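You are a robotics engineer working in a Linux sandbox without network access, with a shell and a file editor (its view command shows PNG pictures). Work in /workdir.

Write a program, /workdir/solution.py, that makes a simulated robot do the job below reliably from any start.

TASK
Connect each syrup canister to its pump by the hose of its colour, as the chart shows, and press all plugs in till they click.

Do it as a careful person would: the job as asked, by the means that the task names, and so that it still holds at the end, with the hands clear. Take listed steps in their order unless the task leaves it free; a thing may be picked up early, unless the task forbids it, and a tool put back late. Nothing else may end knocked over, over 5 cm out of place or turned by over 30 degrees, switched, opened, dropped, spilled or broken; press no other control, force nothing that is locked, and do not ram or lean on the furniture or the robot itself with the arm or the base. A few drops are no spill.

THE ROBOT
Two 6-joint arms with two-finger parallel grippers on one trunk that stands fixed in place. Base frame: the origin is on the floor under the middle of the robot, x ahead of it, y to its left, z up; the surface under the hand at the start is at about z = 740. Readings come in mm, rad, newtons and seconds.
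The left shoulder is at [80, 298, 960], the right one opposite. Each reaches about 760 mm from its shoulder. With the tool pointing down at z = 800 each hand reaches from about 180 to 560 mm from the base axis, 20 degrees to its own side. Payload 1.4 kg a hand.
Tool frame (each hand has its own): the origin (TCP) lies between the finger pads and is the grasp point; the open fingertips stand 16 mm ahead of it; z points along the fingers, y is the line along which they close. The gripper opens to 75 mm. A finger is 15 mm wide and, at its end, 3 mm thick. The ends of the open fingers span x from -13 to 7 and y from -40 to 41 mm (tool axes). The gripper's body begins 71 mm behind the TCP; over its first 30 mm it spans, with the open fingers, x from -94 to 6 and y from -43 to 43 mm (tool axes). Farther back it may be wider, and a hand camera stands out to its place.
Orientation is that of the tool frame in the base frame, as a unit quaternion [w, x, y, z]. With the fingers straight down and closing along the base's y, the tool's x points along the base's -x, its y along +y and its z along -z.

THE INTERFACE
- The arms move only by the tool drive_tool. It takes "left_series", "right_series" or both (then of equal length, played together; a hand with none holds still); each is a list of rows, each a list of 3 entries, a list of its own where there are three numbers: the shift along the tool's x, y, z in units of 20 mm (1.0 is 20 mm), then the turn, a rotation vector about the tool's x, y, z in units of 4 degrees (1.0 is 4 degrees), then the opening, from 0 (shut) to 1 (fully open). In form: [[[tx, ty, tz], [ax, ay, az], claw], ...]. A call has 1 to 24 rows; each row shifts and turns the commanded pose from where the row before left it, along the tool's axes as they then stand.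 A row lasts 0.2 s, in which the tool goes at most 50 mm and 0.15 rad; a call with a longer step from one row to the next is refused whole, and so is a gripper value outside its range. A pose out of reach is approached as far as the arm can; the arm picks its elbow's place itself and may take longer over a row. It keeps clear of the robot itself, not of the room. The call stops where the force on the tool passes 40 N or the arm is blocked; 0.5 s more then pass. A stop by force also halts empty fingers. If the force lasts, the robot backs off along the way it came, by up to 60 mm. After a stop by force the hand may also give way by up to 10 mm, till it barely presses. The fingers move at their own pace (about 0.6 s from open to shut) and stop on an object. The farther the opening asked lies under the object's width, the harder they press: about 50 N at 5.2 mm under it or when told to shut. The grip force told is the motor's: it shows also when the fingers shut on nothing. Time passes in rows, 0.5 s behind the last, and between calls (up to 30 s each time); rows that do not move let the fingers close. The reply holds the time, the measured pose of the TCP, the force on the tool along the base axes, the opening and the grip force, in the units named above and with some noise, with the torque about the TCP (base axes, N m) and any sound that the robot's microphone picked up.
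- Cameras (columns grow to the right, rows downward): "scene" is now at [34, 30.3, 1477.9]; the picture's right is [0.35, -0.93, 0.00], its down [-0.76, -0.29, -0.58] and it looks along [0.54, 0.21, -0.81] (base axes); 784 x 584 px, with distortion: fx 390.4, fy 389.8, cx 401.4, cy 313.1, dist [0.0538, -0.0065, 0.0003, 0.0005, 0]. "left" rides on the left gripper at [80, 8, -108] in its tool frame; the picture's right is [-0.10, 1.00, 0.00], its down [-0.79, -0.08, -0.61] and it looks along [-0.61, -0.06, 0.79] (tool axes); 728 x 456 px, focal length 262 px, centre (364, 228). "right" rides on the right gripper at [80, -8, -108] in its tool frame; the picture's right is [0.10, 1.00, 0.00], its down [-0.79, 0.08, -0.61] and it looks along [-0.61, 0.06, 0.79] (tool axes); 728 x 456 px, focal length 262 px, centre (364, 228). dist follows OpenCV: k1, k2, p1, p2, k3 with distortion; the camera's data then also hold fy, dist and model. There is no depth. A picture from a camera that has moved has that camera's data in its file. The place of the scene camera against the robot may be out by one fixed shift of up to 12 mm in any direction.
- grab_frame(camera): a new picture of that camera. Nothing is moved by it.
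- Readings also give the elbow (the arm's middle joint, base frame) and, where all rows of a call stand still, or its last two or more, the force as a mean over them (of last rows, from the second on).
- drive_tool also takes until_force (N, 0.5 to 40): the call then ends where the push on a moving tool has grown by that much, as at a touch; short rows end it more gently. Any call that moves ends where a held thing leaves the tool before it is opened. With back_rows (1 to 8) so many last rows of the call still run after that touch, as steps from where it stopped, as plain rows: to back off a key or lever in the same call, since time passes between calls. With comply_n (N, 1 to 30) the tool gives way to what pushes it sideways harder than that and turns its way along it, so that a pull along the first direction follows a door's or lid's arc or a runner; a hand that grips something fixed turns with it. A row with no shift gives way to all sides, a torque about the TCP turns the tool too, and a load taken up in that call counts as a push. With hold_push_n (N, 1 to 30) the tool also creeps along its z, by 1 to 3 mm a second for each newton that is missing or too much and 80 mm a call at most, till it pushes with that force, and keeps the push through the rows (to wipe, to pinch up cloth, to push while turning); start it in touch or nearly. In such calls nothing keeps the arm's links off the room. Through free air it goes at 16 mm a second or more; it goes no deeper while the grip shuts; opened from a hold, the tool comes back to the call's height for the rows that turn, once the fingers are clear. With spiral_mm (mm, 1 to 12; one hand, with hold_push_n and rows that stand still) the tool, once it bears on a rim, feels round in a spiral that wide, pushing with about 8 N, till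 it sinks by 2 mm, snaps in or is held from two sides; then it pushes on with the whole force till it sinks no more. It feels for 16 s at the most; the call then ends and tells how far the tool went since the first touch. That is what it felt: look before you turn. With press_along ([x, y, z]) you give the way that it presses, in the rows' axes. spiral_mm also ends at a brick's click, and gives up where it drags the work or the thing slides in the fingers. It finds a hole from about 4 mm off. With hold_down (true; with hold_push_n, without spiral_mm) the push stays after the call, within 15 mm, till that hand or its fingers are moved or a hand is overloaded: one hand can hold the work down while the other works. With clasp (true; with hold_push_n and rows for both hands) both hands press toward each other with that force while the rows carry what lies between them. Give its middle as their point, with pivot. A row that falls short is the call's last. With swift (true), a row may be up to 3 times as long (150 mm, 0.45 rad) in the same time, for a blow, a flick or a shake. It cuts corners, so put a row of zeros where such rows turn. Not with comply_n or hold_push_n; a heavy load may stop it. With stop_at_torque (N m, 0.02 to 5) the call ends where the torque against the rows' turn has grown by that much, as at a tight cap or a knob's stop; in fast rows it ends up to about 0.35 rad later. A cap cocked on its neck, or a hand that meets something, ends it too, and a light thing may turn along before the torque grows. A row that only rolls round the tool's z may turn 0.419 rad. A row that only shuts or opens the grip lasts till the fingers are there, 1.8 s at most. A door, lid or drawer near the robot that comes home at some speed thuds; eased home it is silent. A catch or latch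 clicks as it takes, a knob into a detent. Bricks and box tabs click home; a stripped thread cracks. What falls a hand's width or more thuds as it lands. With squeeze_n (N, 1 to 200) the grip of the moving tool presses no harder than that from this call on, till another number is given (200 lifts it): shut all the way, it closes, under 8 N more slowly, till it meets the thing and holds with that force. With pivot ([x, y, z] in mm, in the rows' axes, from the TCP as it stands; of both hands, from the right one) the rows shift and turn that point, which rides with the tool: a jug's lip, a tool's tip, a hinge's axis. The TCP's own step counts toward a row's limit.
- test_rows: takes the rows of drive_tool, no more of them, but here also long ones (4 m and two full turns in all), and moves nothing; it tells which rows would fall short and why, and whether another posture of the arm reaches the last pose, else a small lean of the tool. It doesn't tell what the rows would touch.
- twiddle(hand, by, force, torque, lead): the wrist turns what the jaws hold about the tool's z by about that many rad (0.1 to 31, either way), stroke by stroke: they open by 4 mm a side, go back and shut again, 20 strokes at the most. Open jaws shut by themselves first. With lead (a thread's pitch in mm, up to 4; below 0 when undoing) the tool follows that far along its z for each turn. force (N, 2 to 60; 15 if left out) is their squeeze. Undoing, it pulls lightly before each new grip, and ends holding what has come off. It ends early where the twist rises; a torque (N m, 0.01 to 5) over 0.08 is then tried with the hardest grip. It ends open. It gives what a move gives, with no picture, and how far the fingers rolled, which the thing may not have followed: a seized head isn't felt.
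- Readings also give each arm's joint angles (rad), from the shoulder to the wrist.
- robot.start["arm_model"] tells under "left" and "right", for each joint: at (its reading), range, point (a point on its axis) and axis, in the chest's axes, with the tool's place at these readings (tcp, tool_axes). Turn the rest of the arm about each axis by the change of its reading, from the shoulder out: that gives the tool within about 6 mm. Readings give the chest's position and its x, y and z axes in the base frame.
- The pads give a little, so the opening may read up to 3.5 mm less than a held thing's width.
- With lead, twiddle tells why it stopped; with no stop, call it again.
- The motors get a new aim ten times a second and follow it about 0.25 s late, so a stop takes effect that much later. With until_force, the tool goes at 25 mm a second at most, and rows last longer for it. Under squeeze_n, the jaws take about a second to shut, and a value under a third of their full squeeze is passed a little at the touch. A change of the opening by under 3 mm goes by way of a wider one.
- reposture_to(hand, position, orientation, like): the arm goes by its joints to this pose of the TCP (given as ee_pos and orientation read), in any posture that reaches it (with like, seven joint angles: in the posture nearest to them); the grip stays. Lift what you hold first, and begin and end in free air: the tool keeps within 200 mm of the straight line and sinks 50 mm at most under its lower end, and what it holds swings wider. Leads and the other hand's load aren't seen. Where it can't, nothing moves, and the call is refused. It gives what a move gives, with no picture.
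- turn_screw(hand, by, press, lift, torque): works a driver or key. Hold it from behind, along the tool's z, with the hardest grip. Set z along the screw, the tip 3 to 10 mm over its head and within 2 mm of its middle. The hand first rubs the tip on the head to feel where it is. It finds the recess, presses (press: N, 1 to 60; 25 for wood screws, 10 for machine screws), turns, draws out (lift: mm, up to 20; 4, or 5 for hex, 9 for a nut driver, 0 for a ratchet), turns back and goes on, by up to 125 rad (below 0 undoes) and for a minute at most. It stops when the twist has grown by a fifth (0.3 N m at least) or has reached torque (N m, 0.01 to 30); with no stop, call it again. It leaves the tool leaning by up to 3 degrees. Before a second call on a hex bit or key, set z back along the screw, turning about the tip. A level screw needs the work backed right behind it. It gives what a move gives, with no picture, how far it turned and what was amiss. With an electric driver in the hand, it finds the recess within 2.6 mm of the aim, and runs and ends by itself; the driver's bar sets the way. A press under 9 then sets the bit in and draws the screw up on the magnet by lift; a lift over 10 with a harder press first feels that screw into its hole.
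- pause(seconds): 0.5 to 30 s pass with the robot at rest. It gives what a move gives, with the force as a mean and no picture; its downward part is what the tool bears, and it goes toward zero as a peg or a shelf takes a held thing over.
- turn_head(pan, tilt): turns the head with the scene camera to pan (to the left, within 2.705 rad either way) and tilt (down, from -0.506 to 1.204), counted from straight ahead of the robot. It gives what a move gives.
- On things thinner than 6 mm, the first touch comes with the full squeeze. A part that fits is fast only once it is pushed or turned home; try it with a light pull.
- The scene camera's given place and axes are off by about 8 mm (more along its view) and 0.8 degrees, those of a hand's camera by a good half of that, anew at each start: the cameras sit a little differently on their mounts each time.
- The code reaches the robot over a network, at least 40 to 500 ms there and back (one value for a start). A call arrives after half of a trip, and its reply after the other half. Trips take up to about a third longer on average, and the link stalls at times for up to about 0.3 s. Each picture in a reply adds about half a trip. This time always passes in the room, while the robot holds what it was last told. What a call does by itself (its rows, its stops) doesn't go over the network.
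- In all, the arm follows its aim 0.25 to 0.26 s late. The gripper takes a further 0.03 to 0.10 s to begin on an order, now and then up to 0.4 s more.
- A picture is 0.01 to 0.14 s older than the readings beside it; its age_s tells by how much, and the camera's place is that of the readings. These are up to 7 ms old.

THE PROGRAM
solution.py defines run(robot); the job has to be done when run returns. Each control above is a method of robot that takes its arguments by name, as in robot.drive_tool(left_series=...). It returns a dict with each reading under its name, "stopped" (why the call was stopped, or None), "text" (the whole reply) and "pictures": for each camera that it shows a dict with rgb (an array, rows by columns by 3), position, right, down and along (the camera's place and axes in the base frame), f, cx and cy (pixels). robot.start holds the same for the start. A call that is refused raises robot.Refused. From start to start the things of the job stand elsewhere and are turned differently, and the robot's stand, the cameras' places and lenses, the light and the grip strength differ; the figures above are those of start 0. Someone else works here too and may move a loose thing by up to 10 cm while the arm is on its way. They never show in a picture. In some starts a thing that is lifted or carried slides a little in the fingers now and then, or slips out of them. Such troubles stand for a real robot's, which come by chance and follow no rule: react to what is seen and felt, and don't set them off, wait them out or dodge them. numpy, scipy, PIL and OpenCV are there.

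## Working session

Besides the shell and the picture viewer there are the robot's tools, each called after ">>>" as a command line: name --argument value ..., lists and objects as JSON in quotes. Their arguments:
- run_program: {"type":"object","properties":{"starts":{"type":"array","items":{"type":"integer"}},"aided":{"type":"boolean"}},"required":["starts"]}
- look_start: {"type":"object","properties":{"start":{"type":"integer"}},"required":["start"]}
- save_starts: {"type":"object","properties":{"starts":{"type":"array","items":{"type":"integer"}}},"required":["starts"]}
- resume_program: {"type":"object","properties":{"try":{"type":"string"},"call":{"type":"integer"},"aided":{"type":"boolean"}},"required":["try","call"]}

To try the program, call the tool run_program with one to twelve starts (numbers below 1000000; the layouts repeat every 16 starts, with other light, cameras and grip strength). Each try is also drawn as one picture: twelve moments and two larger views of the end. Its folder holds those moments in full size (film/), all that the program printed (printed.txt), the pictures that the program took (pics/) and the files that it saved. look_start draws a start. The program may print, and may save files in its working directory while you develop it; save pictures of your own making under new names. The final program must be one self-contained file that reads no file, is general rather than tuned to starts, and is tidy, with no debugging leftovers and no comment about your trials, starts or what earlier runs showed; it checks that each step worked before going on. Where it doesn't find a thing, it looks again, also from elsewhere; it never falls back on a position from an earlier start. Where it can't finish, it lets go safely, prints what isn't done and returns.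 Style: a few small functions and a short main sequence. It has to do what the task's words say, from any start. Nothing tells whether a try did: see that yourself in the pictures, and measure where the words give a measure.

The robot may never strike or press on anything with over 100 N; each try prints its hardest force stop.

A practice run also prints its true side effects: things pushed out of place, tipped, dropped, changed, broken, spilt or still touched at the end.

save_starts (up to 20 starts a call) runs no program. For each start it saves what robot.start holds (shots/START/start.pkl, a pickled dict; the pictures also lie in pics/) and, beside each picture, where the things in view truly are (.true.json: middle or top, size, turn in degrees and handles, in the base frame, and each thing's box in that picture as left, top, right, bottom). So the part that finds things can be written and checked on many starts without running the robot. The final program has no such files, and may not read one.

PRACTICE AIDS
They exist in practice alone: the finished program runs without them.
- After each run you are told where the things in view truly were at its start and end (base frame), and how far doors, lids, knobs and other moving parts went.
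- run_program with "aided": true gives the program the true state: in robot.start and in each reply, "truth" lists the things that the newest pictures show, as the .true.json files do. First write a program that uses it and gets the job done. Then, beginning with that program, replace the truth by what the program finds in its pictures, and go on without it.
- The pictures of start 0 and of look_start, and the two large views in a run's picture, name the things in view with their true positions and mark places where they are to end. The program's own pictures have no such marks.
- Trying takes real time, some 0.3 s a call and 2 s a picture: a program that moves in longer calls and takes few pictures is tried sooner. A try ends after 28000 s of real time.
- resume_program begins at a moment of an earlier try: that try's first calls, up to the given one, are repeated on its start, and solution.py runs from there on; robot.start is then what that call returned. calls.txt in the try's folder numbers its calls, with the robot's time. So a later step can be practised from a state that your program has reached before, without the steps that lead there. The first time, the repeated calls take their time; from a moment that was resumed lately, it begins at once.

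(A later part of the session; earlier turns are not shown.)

>>> run_program --starts '[4,6,9,11,13,14]' --aided true

```text
start 4: the program ran to its end; ended at 1064 s after 484 calls; force stops 0; side effects: none; picture: runs/016_start4/film.png
truly, at the start (base frame, mm): yellow hose middle [484.0, 476.0, 745.0]; yellow hose plug middle [357.0, 402.0, 747.0], turned -75.0 degrees; yellow hose plug middle [633.0, 477.0, 746.0], turned -75.0 degrees; orange hose middle [450.0, -223.0, 743.0]; orange hose plug middle [302.0, -214.0, 746.0], turned -78.0 degrees; orange hose plug middle [581.0, -156.0, 746.0], turned -78.0 degrees; green hose middle [372.0, 31.0, 743.0]; green hose plug middle [261.0, 128.0, 746.0], turned -116.0 degrees; green hose plug middle [517.0, 3.0, 746.0], turned -116.0 degrees; red hose middle [389.0, 598.0, 743.0]; red hose plug middle [245.0, 564.0, 746.0], turned -92.0 degrees; red hose plug middle [530.0, 554.0, 746.0], turned -92.0 degrees; blue hose middle [358.0, 478.0, 743.0]; blue hose plug middle [222.0, 421.0, 746.0], turned -83.0 degrees; blue hose plug middle [505.0, 456.0, 746.0], turned -83.0 degrees; purple hose middle [396.0, -116.0, 743.0]
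truly, at the end (base frame, mm): yellow hose middle [482.0, 311.0, 897.0]; yellow hose plug middle [405.0, 248.0, 808.0], turned -83.0 degrees; yellow hose plug middle [495.0, 360.0, 873.0], turned -158.0 degrees; orange hose middle [457.0, 290.0, 890.0]; orange hose plug middle [495.0, 304.0, 873.0], turned 37.0 degrees; orange hose plug middle [405.0, 360.0, 808.0], turned -29.0 degrees; green hose middle [474.0, 203.0, 885.0]; green hose plug middle [405.0, 136.0, 808.0], turned -67.0 degrees; green hose plug middle [495.0, 248.0, 873.0], turned 95.0 degrees; red hose middle [486.0, 253.0, 882.0]; red hose plug middle [405.0, 304.0, 808.0], turned -83.0 degrees; red hose plug middle [495.0, 192.0, 873.0], turned 161.0 degrees; blue hose middle [458.0, 149.0, 885.0]; blue hose plug middle [405.0, 80.0, 809.0], turned -64.0 degrees; blue hose plug middle [495.0, 136.0, 873.0], turned -136.0 degrees; purple hose middle [490.0, 144.0, 872.0]
5
 1009 c455 p453 probe [1.5 0. ] [ 1.12  0.61 -8.33]
 1012 c456 p453 press 5 [0.61 0.9  7.39] [-0.8, 0.5, 7.5] False
          !! drive_tool None ['heard: snap']
 1013 c457 p453 press 9 [-0.04  2.78 12.95] [-0.3, 0.6, 9.7] True
 1014 c458 p453 SEATED yellow 2
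          truth scene [([405.0, 248.0, 808.0], -83.0, 2), ([322.0, 469.0, 758.0], -172.0, 35)]
 1022 c462 p462 survey {3: 'purple', 11: 'purple', 1: 'red', 9: 'red', 4: 'green', 8: 'green', 5: 'blue', 10: 'blue', 0: 'orange', 7: 'orange', 2: 'yellow'} set()
 1022 c462 p462 candidate yellow Plug([320.9 472.  744.5] yaw 179 dip 1 q 0.71) Plan(direct left a60 cost 1.0 g 0.1 open 22 roll 0 s 0.4 goal [489. 355.] dir -45) 0.0 0
 1022 c462 p462 candidate yellow Plug([477.7 410.5 744.5] yaw -43 dip 1 q 0.46) None 7.1 0
 1022 c462 p462 CHOSEN yellow 6 Plan(direct left a60 cost 1.0 g 0.1 open 22 roll 0 s 0.4 goal [489. 355.] dir -45)
          truth left [([405.0, 248.0, 808.0], -83.0, 2), ([322.0, 469.0, 758.0], -172.0, 35)]
 1028 c464 p464 side view Plug([316.  463.7 756. ] yaw 109 dip 53 q 0.84) Plug([315.9 463.9 756.4] yaw 110 dip 56 q 0.83)
 1028 c464 p464 revised Plan(direct left a60 cost 1.1 g 0.2 open 40 roll -7 s 0.4 goal [489. 355.] dir -45)
          truth left [([405.0, 248.0, 808.0], -83.0, 2), ([322.0, 469.0, 758.0], -172.0, 35)]
 1032 c466 p466 top view Plug([316.1 464.3 756.6] yaw 108 dip 57 q 0.85)
 1032 c466 p466 revised Plan(direct left a60 cost 1.2 g 0.3 open 40 roll -7 s 0.4 goal [489. 355.] dir -45)
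 1037 c469 p466 down [ 0.31 -0.02 -1.85]
 1038 c470 p466 shut 11.9 [ 0.37 -0.19 -1.96]
 1040 c471 p466 landing -1 [-8.  8. 84.] 1.8
          truth left [([405.0, 248.0, 808.0], -83.0, 2), ([494.0, 365.0, 921.0], -158.0, 2)]
 1044 c473 p473 hover [6] [-0.43 -0.37 -0.08] -0.75
 1047 c475 p473 probe [1.5 0. ] [  0.53  -1.49 -10.01]
 1050 c476 p473 press 5 [ 1.08 -0.31  7.25] [-0.7, 0.1, 6.3] False
 1051 c477 p473 press 9 [ 1.06 -0.66  9.76] [-1.0, 0.4, 11.1] False
 1052 c478 p473 press 11 [ 0.99 -0.89  9.76] [-4.2, 1.9, 12.0] False
          !! drive_tool None ['heard: snap']
 1053 c479 p473 press 13 [ 1.29 -0.66 13.61] [-3.6, 2.9, 12.4] True
 1054 c480 p473 SEATED yellow 6
          truth scene [([405.0, 248.0, 808.0], -83.0, 2), ([495.0, 360.0, 873.0], -158.0, 1)]
 1063 c484 p484 survey {3: 'purple', 11: 'purple', 1: 'red', 9: 'red', 4: 'green', 8: 'green', 5: 'blue', 10: 'blue', 0: 'orange', 7: 'orange', 2: 'yellow', 6: 'yellow'} set()
all six hoses are connected, and all plugs have clicked

start 6: the program ran to its end; ended at 1418 s after 673 calls; force stops 1, the hardest at 40 N; side effects: none; picture: runs/016_start6/film.png
truly, at the start (base frame, mm): yellow hose middle [494.0, 185.0, 745.0]; yellow hose plug middle [352.0, 146.0, 747.0], turned -88.0 degrees; yellow hose plug middle [636.0, 146.0, 746.0], turned -90.0 degrees; orange hose middle [442.0, -485.0, 743.0]; orange hose plug middle [295.0, -468.0, 746.0], turned -81.0 degrees; orange hose plug middle [577.0, -424.0, 746.0], turned -81.0 degrees; green hose middle [443.0, -267.0, 755.0]; green hose plug middle [283.0, -275.0, 747.0], turned -76.0 degrees; red hose middle [387.0, 332.0, 743.0]; red hose plug middle [241.0, 311.0, 746.0], turned -97.0 degrees; red hose plug middle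 [524.0, 276.0, 746.0], turned -97.0 degrees; blue hose middle [360.0, 157.0, 743.0]; blue hose plug middle [233.0, 81.0, 746.0], turned -75.0 degrees; blue hose plug middle [508.0, 157.0, 746.0], turned -74.0 degrees; purple hose middle [496.0, -417.0, 746.0]; purple hose plug middle [377.0, -326.0, 746.0], turned -112.0 degrees
truly, at the end (base frame, mm): yellow hose middle [479.0, 13.0, 885.0]; yellow hose plug middle [405.0, -52.0, 809.0], turned -72.0 degrees; yellow hose plug middle [495.0, 60.0, 873.0], turned 159.0 degrees; orange hose middle [471.0, 9.0, 882.0]; orange hose plug middle [405.0, 60.0, 808.0], turned -69.0 degrees; orange hose plug middle [495.0, 4.0, 873.0], turned 52.0 degrees; green hose middle [445.0, -154.0, 816.0]; green hose plug middle [467.0, -242.0, 791.0], turned -11.0 degrees; green hose plug middle [530.0, -89.0, 786.0], turned -146.0 degrees; red hose middle [471.0, -41.0, 898.0]; red hose plug middle [405.0, 4.0, 808.0], turned -68.0 degrees; red hose plug middle [495.0, -108.0, 873.0], turned -174.0 degrees; blue hose middle [492.0, -216.0, 875.0]; blue hose plug middle [405.0, -220.0, 808.0], turned -87.0 degrees; blue hose plug middle [495.0, -164.0, 873.0], turned 178.0 degrees; purple hose middle [470.0, -162.0, 884.0]
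rive_tool None ['stops so far: 1, the hardest at 40 N']
          !! drive_tool None ['stops so far: 1, the hardest at 40 N']
          truth right [([467.0, -242.0, 791.0], -11.0, 10), ([530.0, -89.0, 786.0], -146.0, 121)]
          !! drive_tool None ['stops so far: 1, the hardest at 40 N']
          !! drive_tool None ['stops so far: 1, the hardest at 40 N']
no loose plug is seen within reach
          truth scene [([467.0, -242.0, 791.0], -11.0, 10), ([530.0, -89.0, 786.0], -146.0, 121)]
 1364 c652 p652 survey {2: 'yellow', 5: 'blue', 10: 'blue', 6: 'yellow', 3: 'purple', 11: 'purple', 0: 'orange', 7: 'orange', 1: 'red', 9: 'red'} set()
          !! drive_tool None ['stops so far: 1, the hardest at 40 N']
          !! drive_tool None ['stops so far: 1, the hardest at 40 N']
          truth left [([467.0, -242.0, 791.0], -11.0, 10), ([530.0, -89.0, 786.0], -146.0, 121)]
          !! drive_tool None ['stops so far: 1, the hardest at 40 N']
          !! drive_tool None ['stops so far: 1, the hardest at 40 N']
          !! drive_tool None ['stops so far: 1, the hardest at 40 N']
          !! drive_tool None ['stops so far: 1, the hardest at 40 N']
          truth right [([467.0, -242.0, 791.0], -11.0, 10), ([530.0, -89.0, 786.0], -146.0, 121)]
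          !! drive_tool None ['stops so far: 1, the hardest at 40 N']
          !! drive_tool None ['stops so far: 1, the hardest at 40 N']
no loose plug is seen within reach
          truth scene [([467.0, -242.0, 791.0], -11.0, 10), ([530.0, -89.0, 786.0], -146.0, 121)]
 1391 c663 p663 survey {2: 'yellow', 5: 'blue', 10: 'blue', 6: 'yellow', 3: 'purple', 11: 'purple', 0: 'orange', 7: 'orange', 1: 'red', 9: 'red'} set()
          !! drive_tool None ['stops so far: 1, the hardest at 40 N']
          !! drive_tool None ['stops so far: 1, the hardest at 40 N']
          truth left [([467.0, -242.0, 791.0], -11.0, 10), ([530.0, -89.0, 786.0], -146.0, 121)]
          !! drive_tool None ['stops so far: 1, the hardest at 40 N']
          !! drive_tool None ['stops so far: 1, the hardest at 40 N']
          !! drive_tool None ['stops so far: 1, the hardest at 40 N']
          !! drive_tool None ['stops so far: 1, the hardest at 40 N']
          truth right [([467.0, -242.0, 791.0], -11.0, 10), ([530.0, -89.0, 786.0], -146.0, 121)]
          !! drive_tool None ['stops so far: 1, the hardest at 40 N']
          !! drive_tool None ['stops so far: 1, the hardest at 40 N']
no loose plug is seen within reach
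not connected: green

start 9: the program ran to its end; ended at 1113 s after 579 calls; force stops 5, the hardest at 48 N; side effects: none; picture: runs/016_start9/film.png
truly, at the start (base frame, mm): yellow hose middle [317.0, 495.0, 743.0]; yellow hose plug middle [175.0, 456.0, 746.0], turned -90.0 degrees; yellow hose plug middle [460.0, 456.0, 746.0], turned -90.0 degrees; orange hose middle [433.0, -285.0, 743.0]; orange hose plug middle [285.0, -282.0, 746.0], turned -76.0 degrees; orange hose plug middle [561.0, -212.0, 746.0], turned -76.0 degrees; green hose middle [374.0, -84.0, 743.0]; green hose plug middle [248.0, -7.0, 746.0], turned -106.0 degrees; green hose plug middle [522.0, -86.0, 746.0], turned -106.0 degrees; red hose middle [370.0, 615.0, 743.0]; red hose plug middle [234.0, 558.0, 746.0], turned -83.0 degrees; red hose plug middle [517.0, 594.0, 746.0], turned -83.0 degrees; blue hose middle [339.0, 362.0, 743.0]; blue hose plug middle [212.0, 285.0, 746.0], turned -74.0 degrees; blue hose plug middle [486.0, 363.0, 746.0], turned -74.0 degrees; purple hose middle [359.0, -199.0, 743.0]
truly, at the end (base frame, mm): yellow hose middle [397.0, 273.0, 876.0]; yellow hose plug middle [355.0, 197.0, 808.0], turned -71.0 degrees; yellow hose plug middle [445.0, 310.0, 873.0], turned 160.0 degrees; orange hose middle [390.0, 238.0, 891.0]; orange hose plug middle [355.0, 310.0, 808.0], turned -39.0 degrees; orange hose plug middle [446.0, 254.0, 873.0], turned -78.0 degrees; green hose middle [440.0, 124.0, 886.0]; green hose plug middle [355.0, 86.0, 808.0], turned -44.0 degrees; green hose plug middle [445.0, 198.0, 873.0], turned 22.0 degrees; red hose middle [405.0, 179.0, 890.0]; red hose plug middle [355.0, 254.0, 808.0],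 turned -22.0 degrees; red hose plug middle [445.0, 142.0, 873.0], turned 162.0 degrees; blue hose middle [444.0, 52.0, 880.0]; blue hose plug middle [445.0, 86.0, 873.0], turned -155.0 degrees; blue hose plug middle [355.0, 30.0, 808.0], turned 143.0 degrees; purple hose middle [399.0, 65.0, 872.0]
a55 cost 1.1 g 0.0 open 40 roll 0 s 1.1 goal [436.  86.] dir 15)
          !! drive_tool None ['stops so far: 5, the hardest at 48 N']
          truth right [([299.0, -211.0, 755.0], -108.0, 48), ([356.0, 30.0, 808.0], 143.0, 2)]
 1080 c560 p560 top view Plug([ 288.3 -210.1  753.8] yaw -121 dip 42 q 0.86)
 1080 c560 p560 revised Plan(direct right a55 cost 1.1 g 0.0 open 40 roll 0 s 1.1 goal [436.  86.] dir 15)
          !! drive_tool None ['stops so far: 5, the hardest at 48 N']
          !! drive_tool None ['stops so far: 5, the hardest at 48 N']
          !! drive_tool None ['stops so far: 5, the hardest at 48 N']
          !! drive_tool None ['stops so far: 5, the hardest at 48 N']
          !! drive_tool None ['stops so far: 5, the hardest at 48 N']
 1086 c565 p560 down [ 0.37  0.22 -1.26]
          !! drive_tool None ['stops so far: 5, the hardest at 48 N']
 1087 c566 p560 shut 12.6 [ 0.68  0.38 -1.17]
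          !! drive_tool None ['stops so far: 5, the hardest at 48 N']
 1089 c567 p560 landing 1 [-11.  -3.  84.] 2.8
          !! drive_tool None ['stops so far: 5, the hardest at 48 N']
          truth right [([443.0, 87.0, 913.0], -155.0, 1), ([355.0, 30.0, 808.0], 143.0, 2)]
 1093 c569 p569 hover [] [ 0. -0. -0.] 1.5
          !! drive_tool None ['stops so far: 5, the hardest at 48 N']
          !! drive_tool None ['stops so far: 5, the hardest at 48 N']
 1096 c571 p569 probe [1.5 0. ] [ 1.19 -2.16 -7.41]
          !! drive_tool None ['stops so far: 5, the hardest at 48 N']
 1099 c572 p569 press 5 [-0.21 -1.5   9.  ] [-1.2, -0.6, 5.7] False
          !! drive_tool None ['stops so far: 5, the hardest at 48 N']
 1100 c573 p569 press 9 [ 1.18 -0.94 10.78] [-1.7, -2.1, 12.1] False
          !! drive_tool None ['heard: snap', 'stops so far: 5, the hardest at 48 N']
 1101 c574 p569 press 11 [ 0.81 -0.88 14.14] [-1.5, -2.5, 9.9] True
          !! drive_tool None ['stops so far: 5, the hardest at 48 N']
 1103 c575 p569 SEATED blue 10
          !! drive_tool None ['stops so far: 5, the hardest at 48 N']
          !! drive_tool None ['stops so far: 5, the hardest at 48 N']
          !! drive_tool None ['stops so far: 5, the hardest at 48 N']
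          truth scene [([445.0, 86.0, 873.0], -155.0, 1), ([355.0, 30.0, 808.0], 143.0, 2)]
 1112 c579 p579 survey {4: 'green', 8: 'green', 3: 'purple', 11: 'purple', 1: 'red', 9: 'red', 0: 'orange', 7: 'orange', 2: 'yellow', 6: 'yellow', 5: 'blue', 10: 'blue'} set()
all six hoses are connected, and all plugs have clicked

start 11: the program ran to its end; ended at 1065 s after 535 calls; force stops 0; side effects: none; picture: runs/016_start11/film.png
truly, at the start (base frame, mm): yellow hose middle [418.0, 579.0, 743.0]; yellow hose plug middle [275.0, 540.0, 746.0], turned -90.0 degrees; yellow hose plug middle [560.0, 540.0, 746.0], turned -90.0 degrees; orange hose middle [553.0, -216.0, 743.0]; orange hose plug middle [405.0, -201.0, 746.0], turned -80.0 degrees; orange hose plug middle [686.0, -153.0, 746.0], turned -80.0 degrees; green hose middle [552.0, -58.0, 745.0]; green hose plug middle [436.0, 36.0, 747.0], turned -113.0 degrees; green hose plug middle [698.0, -83.0, 746.0], turned -116.0 degrees; red hose middle [430.0, 641.0, 743.0]; red hose plug middle [283.0, 627.0, 746.0], turned -100.0 degrees; red hose plug middle [564.0, 578.0, 746.0], turned -100.0 degrees; blue hose middle [438.0, 400.0, 743.0]; blue hose plug middle [316.0, 316.0, 746.0], turned -71.0 degrees; blue hose plug middle [585.0, 410.0, 746.0], turned -72.0 degrees; purple hose middle [448.0, -33.0, 743.0]
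truly, at the end (base frame, mm): yellow hose middle [525.0, 320.0, 880.0]; yellow hose plug middle [455.0, 248.0, 808.0], turned -67.0 degrees; yellow hose plug middle [546.0, 360.0, 873.0], turned -169.0 degrees; orange hose middle [519.0, 309.0, 882.0]; orange hose plug middle [455.0, 360.0, 808.0], turned -63.0 degrees; orange hose plug middle [545.0, 304.0, 873.0], turned 53.0 degrees; green hose middle [531.0, 200.0, 889.0]; green hose plug middle [545.0, 248.0, 873.0], turned -2.0 degrees; green hose plug middle [455.0, 136.0, 808.0], turned 110.0 degrees; red hose middle [539.0, 265.0, 880.0]; red hose plug middle [455.0, 304.0, 808.0], turned -68.0 degrees; red hose plug middle [545.0, 192.0, 873.0], turned -176.0 degrees; blue hose middle [529.0, 104.0, 877.0]; blue hose plug middle [546.0, 136.0, 873.0], turned -56.0 degrees; blue hose plug middle [455.0, 80.0, 808.0], turned 111.0 degrees; purple hose middle [504.0, 114.0, 872.0]
 p509 survey {1: 'red', 9: 'red', 2: 'yellow', 6: 'yellow', 5: 'blue', 10: 'blue', 0: 'orange', 7: 'orange', 3: 'purple', 11: 'purple', 4: 'green'} set()
 1019 c509 p509 candidate green Plug([382.4 402.5 743.9] yaw 163 dip 1 q 0.62) Plan(STAGE left a120 cost 10.4 g 0.7 open 26 roll 0 s 0.0 goal [311. 289.] dir 89) 0.0 0
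 1019 c509 p509 candidate green Plug([393.2 366.4 789.6] yaw 120 dip 0 q 0.57) Plan(direct left a60 cost 4.0 g 2.3 open 30 roll -50 s 1.2 goal [537. 247.] dir 14) 0.0 0
 1019 c509 p509 candidate green Plug([373.3 389.9 766.4] yaw 161 dip 1 q 0.54) Plan(STAGE left a120 cost 9.8 g 0.2 open 22 roll 0 s 0.0 goal [311. 289.] dir 89) 0.0 0
 1019 c509 p509 CHOSEN green 8 Plan(direct left a60 cost 4.0 g 2.3 open 30 roll -50 s 1.2 goal [537. 247.] dir 14)
          truth left [([383.0, 394.0, 758.0], -31.0, 32), ([455.0, 136.0, 808.0], 111.0, 0)]
 1026 c511 p511 side view Plug([378.1 399.3 752.6] yaw 161 dip 40 q 0.85) Plug([376.8 396.7 755.8] yaw 116 dip 56 q 0.81)
 1026 c511 p511 revised Plan(direct left a60 cost 2.4 g 0.7 open 40 roll -26 s 1.2 goal [537. 247.] dir 14)
          truth left [([383.0, 394.0, 758.0], -31.0, 32), ([455.0, 136.0, 808.0], 111.0, 0)]
 1029 c513 p513 top view Plug([375.5 395.4 756.7] yaw 107 dip 58 q 0.87)
 1029 c513 p513 revised Plan(direct left a60 cost 2.3 g 0.6 open 40 roll -24 s 1.2 goal [537. 247.] dir 14)
 1034 c517 p513 down [ 1.13 -1.06 -1.49]
 1035 c518 p513 shut 11.9 [ 4.08  0.02 -0.16]
 1036 c519 p513 landing 1 [-9. -2. 84.] 2.5
          truth left [([545.0, 252.0, 921.0], -1.0, 2), ([455.0, 136.0, 808.0], 111.0, 0)]
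 1040 c521 p521 hover [8] [-0.06 -0.31 -0.34] -1.25
 1043 c523 p521 probe [1.5 0. ] [  1.76  -1.54 -11.17]
 1046 c524 p521 press 5 [ 2.91 -1.15  0.95] [-6.8, 0.7, 8.6] False
 1049 c526 p521 probe [-0.35  1.19] [ -0.2    0.48 -10.93]
 1052 c527 p521 press 5 [-0.5   0.42  7.03] [-2.0, -0.2, 7.2] False
 1054 c528 p521 press 9 [ 0.36 -0.38  8.72] [-2.9, 0.8, 10.9] False
 1054 c529 p521 press 11 [-0.27  0.66 10.86] [-1.3, -0.1, 10.4] False
          !! drive_tool None ['heard: snap']
 1055 c530 p521 press 13 [ 0.11 -0.07 12.7 ] [-3.8, -1.7, 12.0] True
 1057 c531 p521 SEATED green 8
          truth scene [([545.0, 248.0, 873.0], -2.0, 1), ([455.0, 136.0, 808.0], 110.0, 0)]
 1065 c535 p535 survey {1: 'red', 9: 'red', 2: 'yellow', 6: 'yellow', 5: 'blue', 10: 'blue', 0: 'orange', 7: 'orange', 3: 'purple', 11: 'purple', 4: 'green', 8: 'green'} set()
all six hoses are connected, and all plugs have clicked

start 13: the program ran to its end; ended at 1303 s after 705 calls; force stops 3, the hardest at 44 N; side effects: none; picture: runs/016_start13/film.png
truly, at the start (base frame, mm): yellow hose middle [514.0, 294.0, 745.0]; yellow hose plug middle [369.0, 266.0, 747.0], turned -96.0 degrees; yellow hose plug middle [654.0, 246.0, 746.0], turned -93.0 degrees; orange hose middle [407.0, -389.0, 743.0]; orange hose plug middle [267.0, -329.0, 746.0], turned -94.0 degrees; orange hose plug middle [559.0, -396.0, 746.0], turned -115.0 degrees; green hose middle [442.0, -203.0, 743.0]; green hose plug middle [297.0, -174.0, 746.0], turned -86.0 degrees; green hose plug middle [581.0, -153.0, 746.0], turned -86.0 degrees; red hose middle [367.0, 395.0, 743.0]; red hose plug middle [240.0, 319.0, 746.0], turned -75.0 degrees; red hose plug middle [515.0, 394.0, 746.0],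 turned -75.0 degrees; blue hose middle [417.0, 295.0, 743.0]; blue hose plug middle [277.0, 247.0, 746.0], turned -87.0 degrees; purple hose middle [507.0, -307.0, 743.0]; purple hose plug middle [367.0, -259.0, 746.0], turned -94.0 degrees
truly, at the end (base frame, mm): yellow hose middle [307.0, -89.0, 767.0]; yellow hose plug middle [226.0, -208.0, 756.0], turned -77.0 degrees; yellow hose plug middle [298.0, -15.0, 758.0], turned -137.0 degrees; orange hose middle [465.0, 110.0, 877.0]; orange hose plug middle [405.0, 160.0, 808.0], turned -69.0 degrees; orange hose plug middle [495.0, 104.0, 873.0], turned 135.0 degrees; green hose middle [313.0, -341.0, 759.0]; green hose plug middle [436.0, -351.0, 747.0], turned -84.0 degrees; green hose plug middle [236.0, -261.0, 757.0], turned -9.0 degrees; red hose middle [452.0, 44.0, 900.0]; red hose plug middle [405.0, 104.0, 808.0], turned -67.0 degrees; red hose plug middle [495.0, -8.0, 873.0], turned -164.0 degrees; blue hose middle [483.0, -67.0, 883.0]; blue hose plug middle [405.0, -120.0, 808.0], turned -68.0 degrees; blue hose plug middle [495.0, -64.0, 873.0], turned -108.0 degrees; purple hose middle [551.0, -36.0, 802.0]
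          !! drive_tool None ['stops so far: 3, the hardest at 44 N']
          !! drive_tool None ['stops so far: 3, the hardest at 44 N']
 1260 c689 p683 gripped 12.0
          !! drive_tool None ['stops so far: 3, the hardest at 44 N']
 1262 c690 p683 pull 0 2.1743733680101514 11.9 [8.0, 6.4, -11.5]
          !! drive_tool None ['heard: pop', 'stops so far: 3, the hardest at 44 N']
 1263 c691 p683 pull 6 53.90669792032929 11.9 [-1.8, -6.2, 0.8]
          !! drive_tool None ['stops so far: 3, the hardest at 44 N']
 1264 c692 p683 landing 0 [132.   4. 290.] 9.9
          !! drive_tool None ['stops so far: 3, the hardest at 44 N']
          !! drive_tool None ['stops so far: 3, the hardest at 44 N']
          !! drive_tool None ['stops so far: 3, the hardest at 44 N']
          !! drive_tool None ['stops so far: 3, the hardest at 44 N']
          !! drive_tool None ['stops so far: 3, the hardest at 44 N']
          !! drive_tool None ['stops so far: 3, the hardest at 44 N']
          truth scene [([226.0, -208.0, 756.0], -77.0, 43), ([298.0, -15.0, 758.0], -137.0, 37)]
 1279 c699 p699 survey {0: 'orange', 7: 'orange', 1: 'red', 9: 'red', 5: 'blue', 10: 'blue'} set()
 1279 c699 p699 candidate yellow Plug([ 229.1 -207.2  742.7] yaw -153 dip 0 q 0.85) Plan(direct left a60 cost 1.9 g 1.4 open 22 roll 13 s 0.0 goal [398.  57.] dir 2) 0.0 0.4
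 1279 c699 p699 candidate yellow Plug([351.9 -25.7 766.4] yaw 51 dip 0 q 0.66) None 3.9 1.2
 1279 c699 p699 candidate yellow Plug([355.9 -36.4 742.7] yaw 47 dip -0 q 0.60) None 8.0 1.2
 1279 c699 p699 candidate yellow Plug([350.4   1.1 742.7] yaw 12 dip -0 q 0.54) None 0.0 0.4
 1279 c699 p699 CHOSEN yellow 2 Plan(direct left a60 cost 1.9 g 1.4 open 22 roll 13 s 0.0 goal [398.  57.] dir 2)
          !! drive_tool None ['stops so far: 3, the hardest at 44 N']
          !! drive_tool None ['stops so far: 3, the hardest at 44 N']
          truth left [([226.0, -208.0, 756.0], -77.0, 43), ([298.0, -15.0, 758.0], -137.0, 37)]
 1292 c702 p702 side view Plug([ 232.7 -210.8  743.1] yaw -168 dip 3 q 0.87) Plug([ 228.8 -206.1  751. ] yaw -141 dip 38 q 0.86)
 1292 c702 p702 revised Plan(direct left a50 cost 1.1 g 0.6 open 40 roll 0 s 0.1 goal [398.  57.] dir 17)
the left arm finds no free way
          !! drive_tool None ['stops so far: 3, the hardest at 44 N']
          !! drive_tool None ['stops so far: 3, the hardest at 44 N']
          !! drive_tool None ['stops so far: 3, the hardest at 44 N']
not connected: yellow, green, purple

start 14: the program ran to its end; ended at 981 s after 489 calls; force stops 1, the hardest at 41 N; side effects: none; picture: runs/016_start14/film.png
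truly, at the start (base frame, mm): yellow hose middle [390.0, 444.0, 745.0]; yellow hose plug middle [250.0, 398.0, 746.0], turned -89.0 degrees; yellow hose plug middle [534.0, 413.0, 751.0], turned -88.0 degrees; orange hose middle [394.0, -349.0, 743.0]; orange hose plug middle [249.0, -317.0, 746.0], turned -87.0 degrees; orange hose plug middle [534.0, -304.0, 746.0], turned -87.0 degrees; green hose middle [425.0, -164.0, 743.0]; green hose plug middle [279.0, -124.0, 746.0], turned -92.0 degrees; green hose plug middle [564.0, -133.0, 746.0], turned -92.0 degrees; red hose middle [471.0, 396.0, 743.0]; red hose plug middle [351.0, 309.0, 746.0], turned -69.0 degrees; blue hose middle [375.0, 373.0, 745.0]; blue hose plug middle [229.0, 338.0, 746.0], turned -92.0 degrees; blue hose plug middle [521.0, 340.0, 747.0], turned -84.0 degrees; purple hose middle [472.0, -226.0, 743.0]; purple hose plug middle [341.0, -157.0, 746.0], turned -102.0 degrees
truly, at the end (base frame, mm): yellow hose middle [439.0, 175.0, 877.0]; yellow hose plug middle [405.0, 98.0, 808.0], turned -66.0 degrees; yellow hose plug middle [495.0, 210.0, 873.0], turned 118.0 degrees; orange hose middle [461.0, 143.0, 883.0]; orange hose plug middle [405.0, 210.0, 808.0], turned -52.0 degrees; orange hose plug middle [495.0, 154.0, 873.0], turned -6.0 degrees; green hose middle [491.0, 15.0, 886.0]; green hose plug middle [406.0, -14.0, 809.0], turned -73.0 degrees; green hose plug middle [495.0, 98.0, 874.0], turned 34.0 degrees; red hose middle [458.0, 123.0, 888.0]; red hose plug middle [405.0, 154.0, 808.0], turned -68.0 degrees; red hose plug middle [495.0, 42.0, 873.0], turned -141.0 degrees; blue hose middle [476.0, -19.0, 881.0]; blue hose plug middle [405.0, -70.0, 808.0], turned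 -62.0 degrees; blue hose plug middle [495.0, -14.0, 874.0], turned -169.0 degrees; purple hose middle [469.0, -27.0, 879.0]
.7 360.6 754. ] yaw 94 dip 50 q 0.87)
  946 c468 p468 revised Plan(direct left a65 cost 2.4 g 0.0 open 40 roll -0 s 0.4 goal [490. 202.] dir -46)
          !! drive_tool None ['stops so far: 1, the hardest at 41 N']
          truth left [([405.0, 98.0, 808.0], -66.0, 2), ([428.0, 367.0, 757.0], 77.0, 38)]
  949 c470 p470 top view Plug([425.9 360.8 753.8] yaw 94 dip 49 q 0.87)
  949 c470 p470 revised Plan(direct left a65 cost 2.4 g 0.0 open 40 roll 0 s 0.4 goal [490. 202.] dir -46)
          !! drive_tool None ['stops so far: 1, the hardest at 41 N']
          !! drive_tool None ['stops so far: 1, the hardest at 41 N']
          !! drive_tool None ['stops so far: 1, the hardest at 41 N']
          !! drive_tool None ['stops so far: 1, the hardest at 41 N']
          !! drive_tool None ['stops so far: 1, the hardest at 41 N']
          !! drive_tool None ['stops so far: 1, the hardest at 41 N']
  956 c476 p470 down [ 2.23  1.28 -0.04]
          !! drive_tool None ['stops so far: 1, the hardest at 41 N']
  957 c477 p470 shut 12.0 [1.81 0.98 0.26]
          !! drive_tool None ['stops so far: 1, the hardest at 41 N']
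  959 c478 p470 landing -1 [-9. 10. 84.] 2.2
          !! drive_tool None ['stops so far: 1, the hardest at 41 N']
          truth left [([405.0, 98.0, 808.0], -66.0, 1), ([495.0, 209.0, 917.0], 119.0, 2)]
  963 c480 p480 hover [6] [-0.65 -0.64  0.23] 0.25
          !! drive_tool None ['stops so far: 1, the hardest at 41 N']
          !! drive_tool None ['stops so far: 1, the hardest at 41 N']
  966 c482 p480 probe [1.5 0. ] [ 2.9   0.15 -7.25]
          !! drive_tool None ['stops so far: 1, the hardest at 41 N']
  969 c483 p480 press 5 [1.08 0.3  7.59] [-1.8, 0.8, 8.2] False
          !! drive_tool None ['heard: snap', 'stops so far: 1, the hardest at 41 N']
  970 c484 p480 press 9 [ 0.3  -2.07 13.13] [-0.7, 1.2, 9.7] True
          !! drive_tool None ['stops so far: 1, the hardest at 41 N']
  972 c485 p480 SEATED yellow 6
          !! drive_tool None ['stops so far: 1, the hardest at 41 N']
          !! drive_tool None ['stops so far: 1, the hardest at 41 N']
          !! drive_tool None ['stops so far: 1, the hardest at 41 N']
          truth scene [([405.0, 98.0, 808.0], -66.0, 1), ([495.0, 210.0, 873.0], 118.0, 1)]
  980 c489 p489 survey {1: 'red', 9: 'red', 4: 'green', 8: 'green', 3: 'purple', 0: 'orange', 7: 'orange', 11: 'purple', 5: 'blue', 10: 'blue', 2: 'yellow', 6: 'yellow'} set()
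all six hoses are connected, and all plugs have clicked
```

```bash
cd /workdir; sed -i "s/odd = \[l for l in r\['text'\].split('\\\\n') if l and not l.startswith(('left_', /odd = [l for l in r['text'].split('\\\\n') if l and not l.startswith(('stops so far', 'left_', /" dev/dev_log.py; grep -n "odd = " dev/dev_log.py; python3 dev/ev.py 016_start4 016_start6 016_start9 | cut -c1-260
```

```text
27:            odd = [l for l in r['text'].split('\n') if l and not l.startswith(('stops so far', 'left_', 'right_', 'chest', 'head pan', 'clock', 'left joints', 'right joints'))]
32:                odd = [l for l in odd if 'heard' in l]
===== 016_start4
126s p50 purple 3 [241 -81 744] yaw 178 dip -1 q 0.86 direct right a55 0.5 g 0.5 roll 0 dir -0 o12.1 h65 m5 out0.25 probes 1 F13 OK
182s p77 purple 11 [354 -80 755] yaw -109 dip 53 q 0.84 direct left a60 1.1 g 0.6 roll 15 dir -0 o12.0 h93 m2 out-1.25 probes 1 F16 OK
236s p105 red 1 [240 560 745 ] yaw 177 dip 2 q 0.87 direct left a55 0.3 g 0.2 roll -0 dir -15 o11.8 h117 m7 out1.75 probes 1 F9 OK
282s p126 red 9 [370 559 753] yaw 113 dip 41 q 0.87 direct left a60 0.9 g 0.2 roll -10 dir -30 o12.8 h142 m3 out0.0 probes 1 F9 OK
329s p151 orange 0 [ 292 -217 744] yaw -169 dip -1 q 0.87 direct left a60 3.6 g 3.1 roll 25 dir -15 o0.0  -> the left hand does not hold a plug: its opening is 0.0 mm
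379s p171 green 4 [254 124 745] yaw 152 dip -3 q 0.86 STAGE right a-75 5.4 g 0.0  roll 0  dir 135 o12.1 
434s p193 green 4 [258 -52 744] yaw 135 dip 2 q 0.86 direct right a55 0.2 g 0.2 roll 0 dir -0 o12.1 h205 m3 out1.0 probes 1 F13 OK
486s p217 green 8  -> the left hand cannot take the green plug as it lies
518s p231 green 8 [ 394 -138 753] yaw -100 dip 41 q 0.87 direct left a55 1.7 g 0.6 roll 35 dir 15 o12.4 h243 m4 out0.75 probes 1 F9 OK
560s p252 blue 5 [215 417 744] yaw -172 dip -1 q 0.89 direct left a55 0.7 g 0.7 roll 0 dir -0 o11.9 h265 m1 out3.25 probes 1 F9 OK
607s p274 blue 10 [296 320 756] yaw 121 dip 59 q 0.89 direct left a55 1.1 g 0.0 roll 0 dir 15 o12.2 h288 m1 out-0.5 probes 1 F13 OK
654s p299 yellow 2  -> the left hand cannot take the yellow plug as it lies
668s p304 orange 0 [ 293 -229 744] yaw -165 dip -1 q 0.88 direct left a60 3.6 g 3.1 roll 25 dir -15 o11.9  -> the left hand does not hold a plug: its opening is 0.2 mm
721s p326 orange 0 [304 126 755] yaw -112 dip 49 q 0.81 direct left a55 0.4 g 0.4 roll 16 dir -15 o12.3 h342 m5 out0.25 probes 1 F9 OK
779s p351 orange 7  -> no orange plug lies where one was expected
803s p358 orange 7 [491 505 752] yaw 58 dip 38 q 0.73 direct left a55 1.2 g 1.0 roll -37 dir -30 o12.2 h371 m2 out2.75 probes 11 F19 OK
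918s p415 yellow 2 [615 472 743] yaw 11 dip -1 q 0.79 STAGE left a-60 6.0 g 0.0  roll 0  dir -158 o11.7 
967s p436 yellow 2 [326 90 744] yaw 84 dip 2 q 0.85 direct left a60 3.1 g 2.5 roll -25 dir 15 o11.2 h453 m1 out0.75 probes 1 F9 OK
1022s p462 yellow 6 [316 464 756] yaw 108 dip 57 q 0.85 direct left a60 1.2 g 0.3 roll -7 dir -45 o11.9 h473 m1 out-0.75 probes 1 F13 OK
 -> all six hoses are connected, and all plugs have clicked
===== 016_start6
122s p52 yellow 2 [354 134 745] yaw 180 dip 2 q 0.87 direct left a60 0.9 g 0.4 roll 0 dir -2 o11.8 h64 m5 out1.25 probes 1 F11 OK
173s p74 yellow 6 [418 206 756] yaw 90 dip 56 q 0.87 direct left a55 0.0 g 0.0 roll 0 dir -2 o11.9 h89 m4 out-0.25 probes 2 F11 OK
229s p102 green 4 [ 268 -283 744] yaw -169 dip 2 q 0.89 direct right a60 3.6 g 3.1 roll 0 dir -2 o12.0 h115 m4 out-1.75 probes 1 F9 OK
272s p124 green 8 [ 317 -406 754] yaw -111 dip 40 q 0.86 direct right a60 0.8 g 0.0 roll -0 dir 28 o12.5 h138 m3 out0.0 probes 1 F13 OK
317s p149 blue 5 [234 74 745 ] yaw -164 dip -0 q 0.85 direct left a55 1.5 g 1.5 roll 0 dir -17 o12.0 h164 m2 out3.0 probes 1 F11 OK
 -> !! drive_tool stopped in row 14 (left hand): the force on the tool passed its limit at 40 N (the readings are from after the stop); the commanded pose is now the measured
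 -> the left arm was stopped: stopped in row 14 (left hand): the force on the tool passed its limit at 40 N (the readings are from after the stop); the commanded pose is now 
 -> a yellow plug has come out of its socket
 -> a green plug has come out of its socket
371s p177 blue 10 SHORT [ 0.89 0.45 1.94 0.33 1.89 -0.45] [ 1. 0.47 1.93 0.  -> the right arm fell 97 mm short
 UNPLUG green 4 Plan(STAGE right a55 cost 0.8 g 0.0 open 26 roll 0 s  -> !! drive_tool stopped in row 16 (right hand): the held thing left the tool; the commanded pose is now the measured one ['heard: thud, thud', 'stops so far: 1, the hardest
 -> the right arm was stopped: stopped in row 16 (right hand): the held thing left the tool; the commanded pose is now the measured one
434s p202 yellow 6  -> the left hand cannot take the yellow plug as it lies
449s p207 blue 10 [318 -6 757] yaw 130 dip 57 q 0.76 direct right a55 0.7 g 0.7 roll -13 dir -2 o13.0 h220 m5 out-2.25 probes 1 F11 OK
510s p232 yellow 6 [348 95 752] yaw -76 dip 35 q 0.82 direct left a55 1.5 g 1.5 roll 39 dir -2 o12.3 h248 m4 out1.75 probes 5 F16 OK
580s p273 purple 3 [ 359 -337 745] yaw 152 dip -0 q 0.91 direct right a60 0.8 g 0.3 roll -0 dir -2 o12.0 h289 m4 out-0.75 probes 1 F9 OK
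630s p298 purple 11 [ 320 -379 757] yaw -110 dip 57 q 0.88 direct right a60 0.9 g 0.0 roll 0 dir 43 o11.9 h313 m2 out-0.5 probes 1 F11 OK
675s p323 orange 0 [ 271 -476 745] yaw -174 dip 0 q 0.87 direct right a55 0.4 g 0.4 roll -0 dir -2 o11.8 h334 m2 out0.5 probes 1 F11 OK
720s p344 orange 7 [ 321 -209 757] yaw -123 dip 55 q 0.82 direct left a50 3.7 g 2.1 roll 26 dir -17 o11.9 h356 m3 out-0.5 probes 2 F13 OK
777s p370 red 1 [249 304 745] yaw 172 dip 2 q 0.89 direct left a55 0.2 g 0.2 roll -0 dir -2 o12.0 h381 m2 out1.5 probes 1 F9 OK
821s p390 red 9 [329 249 753] yaw 115 dip 38 q 0.86 direct left a55 0.4 g 0.0 roll 0 dir -17 o12.1 h404 m2 out-0.5 probes 2 F13 OK
874s p419 green 4 [ 406 -304 757] yaw -148 dip 55 q 0.90 direct right a60 0.8 g 0.3 roll -14 dir -2 o12.7  -> !! drive_tool stopped in row 12 (right hand): the held thing left the tool; the commanded pose is now the measured one ['heard: thud', 'stops so far: 
 -> the right arm was stopped: stopped in row 12 (right hand): the held thing left the tool; the commanded pose is now the measured one
913s p439 green 4 [ 351 -282 774] yaw -140 dip 56 q 0.87 direct right a60 0.8 g 0.3 roll -14 dir -2 o12.7 h454 m1 out1.25 probes 2 F9 OK
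 UNPLUG green 4 Plan(STAGE right a55 cost 0.9 g 0.0 open 26 roll 0 s  -> !! drive_tool stopped in row 24 (right hand): the held thing left the tool; the commanded pose is now the measured one ['heard: thud, thud', 'stops so far: 1, the hardest
 -> the right arm was stopped: stopped in row 24 (right hand): the held thing left the tool; the commanded pose is now the measured one
1015s p487 green 4 [ 300 -124 746] yaw 82 dip 7 q 0.84 direct right a55 1.6 g 1.6 roll 0 dir -2 o12.2 h499 m1 out1.25  -> the pin does not find the socket
 SHORT [-0.4 0.76 1.74 1.12 1.15 0.31] [-0.44 0.78 1.76 1.  -> the right arm fell 50 mm short
1158s p557 green 4 [ 374 -280 756] yaw 142 dip 51 q 0.89 direct right a55 1.1 g 1.0 roll -38 dir 13 o12.0 h569 m3 out-2.5  -> the right hand does not hold a plug: its opening is 0.1 mm
 -> a green plug has come out of its socket
 -> no loose plug is seen within reach
 -> not connected: green
===== 016_start9
113s p48 green 4 [239 -7 745] yaw 163 dip 1 q 0.85 direct right a60 2.3 g 1.7 roll -13 dir 30 o12.5 h64 m8 out-0.25 probes 1 F9 OK
166s p74 green 8 [ 264 -150 754] yaw -128 dip 41 q 0.85 direct left a55 0.5 g 0.5 roll -0 dir 0 o11.9 h90 m5 out0.75 probes 1 F9 OK
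213s p99 purple 3 [ 206 -157 746 ] yaw 177 dip 4 q 0.84 direct right a60 0.6 g 0.0 roll 0 dir -15 o11.7 h114 m4 out-1.0 probes 3 F13 OK
276s p132 purple 11 [ 331 -131 755] yaw -112 dip 49 q 0.84 direct left a60 1.1 g 0.6 roll 16 dir -0 o12.9 h148 m1 out-1.0 probes 4 F11 OK
356s p180 red 1 [224 557 745] yaw -173 dip 1 q 0.87 direct left a55 0.6 g 0.3 roll 0 dir 45 o12.0 h192 m4 out2.0 probes 1 F9 OK
 -> !! drive_tool None ["left hand out of reach, approached as far as the arm can: row 5 (row 5: the arm would meet the robot's body; short by 5.0 mm and 0.017 rad)"]
 -> the left arm was stopped: left hand out of reach, approached as far as the arm can: row 5 (row 5: the arm would meet the robot's body; short by 5.0 mm and 0.017 rad)
402s p202 red 9 [217 495 754] yaw 126 dip 42 q 0.87 direct left a55 1.1 g 0.0 roll 0 dir -15 o12.7 h216 m2 out-0.75 probes 1 F11 OK
444s p226 orange 0 [ 273 -281 745 ] yaw -166 dip 2 q 0.85 direct right a60 0.8 g 0.0 roll 0 dir 30 o11.8 h239 m1 out0.25 probes 1 F13 OK
500s p251 orange 7 [213 98 754] yaw -105 dip 45 q 0.85 direct left a50 3.5 g 2.8 roll -9 dir -30 o12.4 h265 m3 out0.0 probes 1 F9 OK
563s p288 yellow 2 [165 454 745] yaw -177 dip 3 q 0.85 direct left a55 2.4 g 1.4 roll 0 dir 45 o12.0  -> the left arm finds no free way
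 -> the yellow plug is laid down again
609s p310 yellow 2 [ 212 -159 748] yaw -134 dip 22 q 0.83 direct right a60 0.6 g 0.0 roll 0 dir 15 o12.6 h322 m3 out0.25 probes 1 F16 OK
665s p335 yellow 6 [246 442 757 ] yaw 121 dip 58 q 0.86 direct left a55 0.6 g 0.1 roll -0 dir -45 o12.3 h350 m1 out-0.25 probes 1 F11 OK
706s p360 blue 5 SHORT [-0.47 0.53 2.34 0.76 1.13 0.18] [-0.45 0.62 2.34 0.  -> the left arm fell 29 mm short
725s p369 blue 5  -> !! drive_tool stopped in row 3 (left hand): the force on the tool passed its limit at 40 N (the readings are from after the stop); the commanded pose is now the measured 
 -> the left arm was stopped: stopped in row 3 (left hand): the force on the tool passed its limit at 40 N (the readings are from after the stop); the commanded pose is now t
744s p378 blue 5  -> !! drive_tool stopped in row 2 (left hand): the force on the tool passed its limit at 43 N (the readings are from after the stop); the commanded pose is now the measured 
 -> the left arm was stopped: stopped in row 2 (left hand): the force on the tool passed its limit at 43 N (the readings are from after the stop); the commanded pose is now t
769s p393 blue 5  -> the left arm was stopped: left hand out of reach, approached as far as the arm can: row 1 (row 1: the arm would meet the robot's body; short by 4.0 mm and 0.0 rad)
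798s p410 blue 5  -> the left arm was stopped: left hand out of reach, approached as far as the arm can: row 2 (row 2: the arm would meet the robot's body; short by 4.0 mm and 0.0 rad)
832s p428 blue 5 SHORT [-0.56 0.66 2.27 0.84 0.99 -0.09] [-0.53 0.73 2.27 0.  -> the left arm fell 29 mm short
862s p441 blue 5 SHORT [-0.49 0.63 2.23 0.93 1.11 0.1 ] [-0.46 0.72 2.25 0.  -> the left arm fell 41 mm short
883s p450 blue 5  -> !! drive_tool stopped in row 1 (left hand): the force on the tool passed its limit at 40 N (the readings are from after the stop); the commanded pose is now the measured 
 -> the left arm was stopped: stopped in row 1 (left hand): the force on the tool passed its limit at 40 N (the readings are from after the stop); the commanded pose is now t
915s p470 blue 5  -> !! drive_tool stopped in row 1 (left hand): the force on the tool passed its limit at 48 N (the readings are from after the stop); the commanded pose is now the measured 
 -> the left arm was stopped: stopped in row 1 (left hand): the force on the tool passed its limit at 48 N (the readings are from after the stop); the commanded pose is now t
935s p482 blue 5 SHORT [-0.49 0.54 2.36 0.72 1.06 0.27] [-0.46 0.61 2.37 0.  -> the left arm fell 30 mm short
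958s p493 blue 5  -> !! drive_tool stopped in row 2 (left hand): the force on the tool passed its limit at 46 N (the readings are from after the stop); the commanded pose is now the measured 
 -> the left arm was stopped: stopped in row 2 (left hand): the force on the tool passed its limit at 46 N (the readings are from after the stop); the commanded pose is now t
982s p507 blue 5 [213 276 744] yaw -155 dip 1 q 0.85 STAGE left a75 9.7 g 4.2  roll 13  dir -112 o12.5 
1020s p528 blue 5 [328 625 744] yaw 76 dip -1 q 0.86 direct left a55 4.2 g 4.0 roll -0 dir 30 o11.8 h545 m6 out4.75 probes 1 F13 OK
1071s p556 blue 10 [ 288 -210 753] yaw -121 dip 42 q 0.86 direct right a55 1.1 g 0.0 roll 0 dir 15 o12.6 h569 m0 out1.5 probes 1 F11 OK
 -> all six hoses are connected, and all plugs have clicked
```

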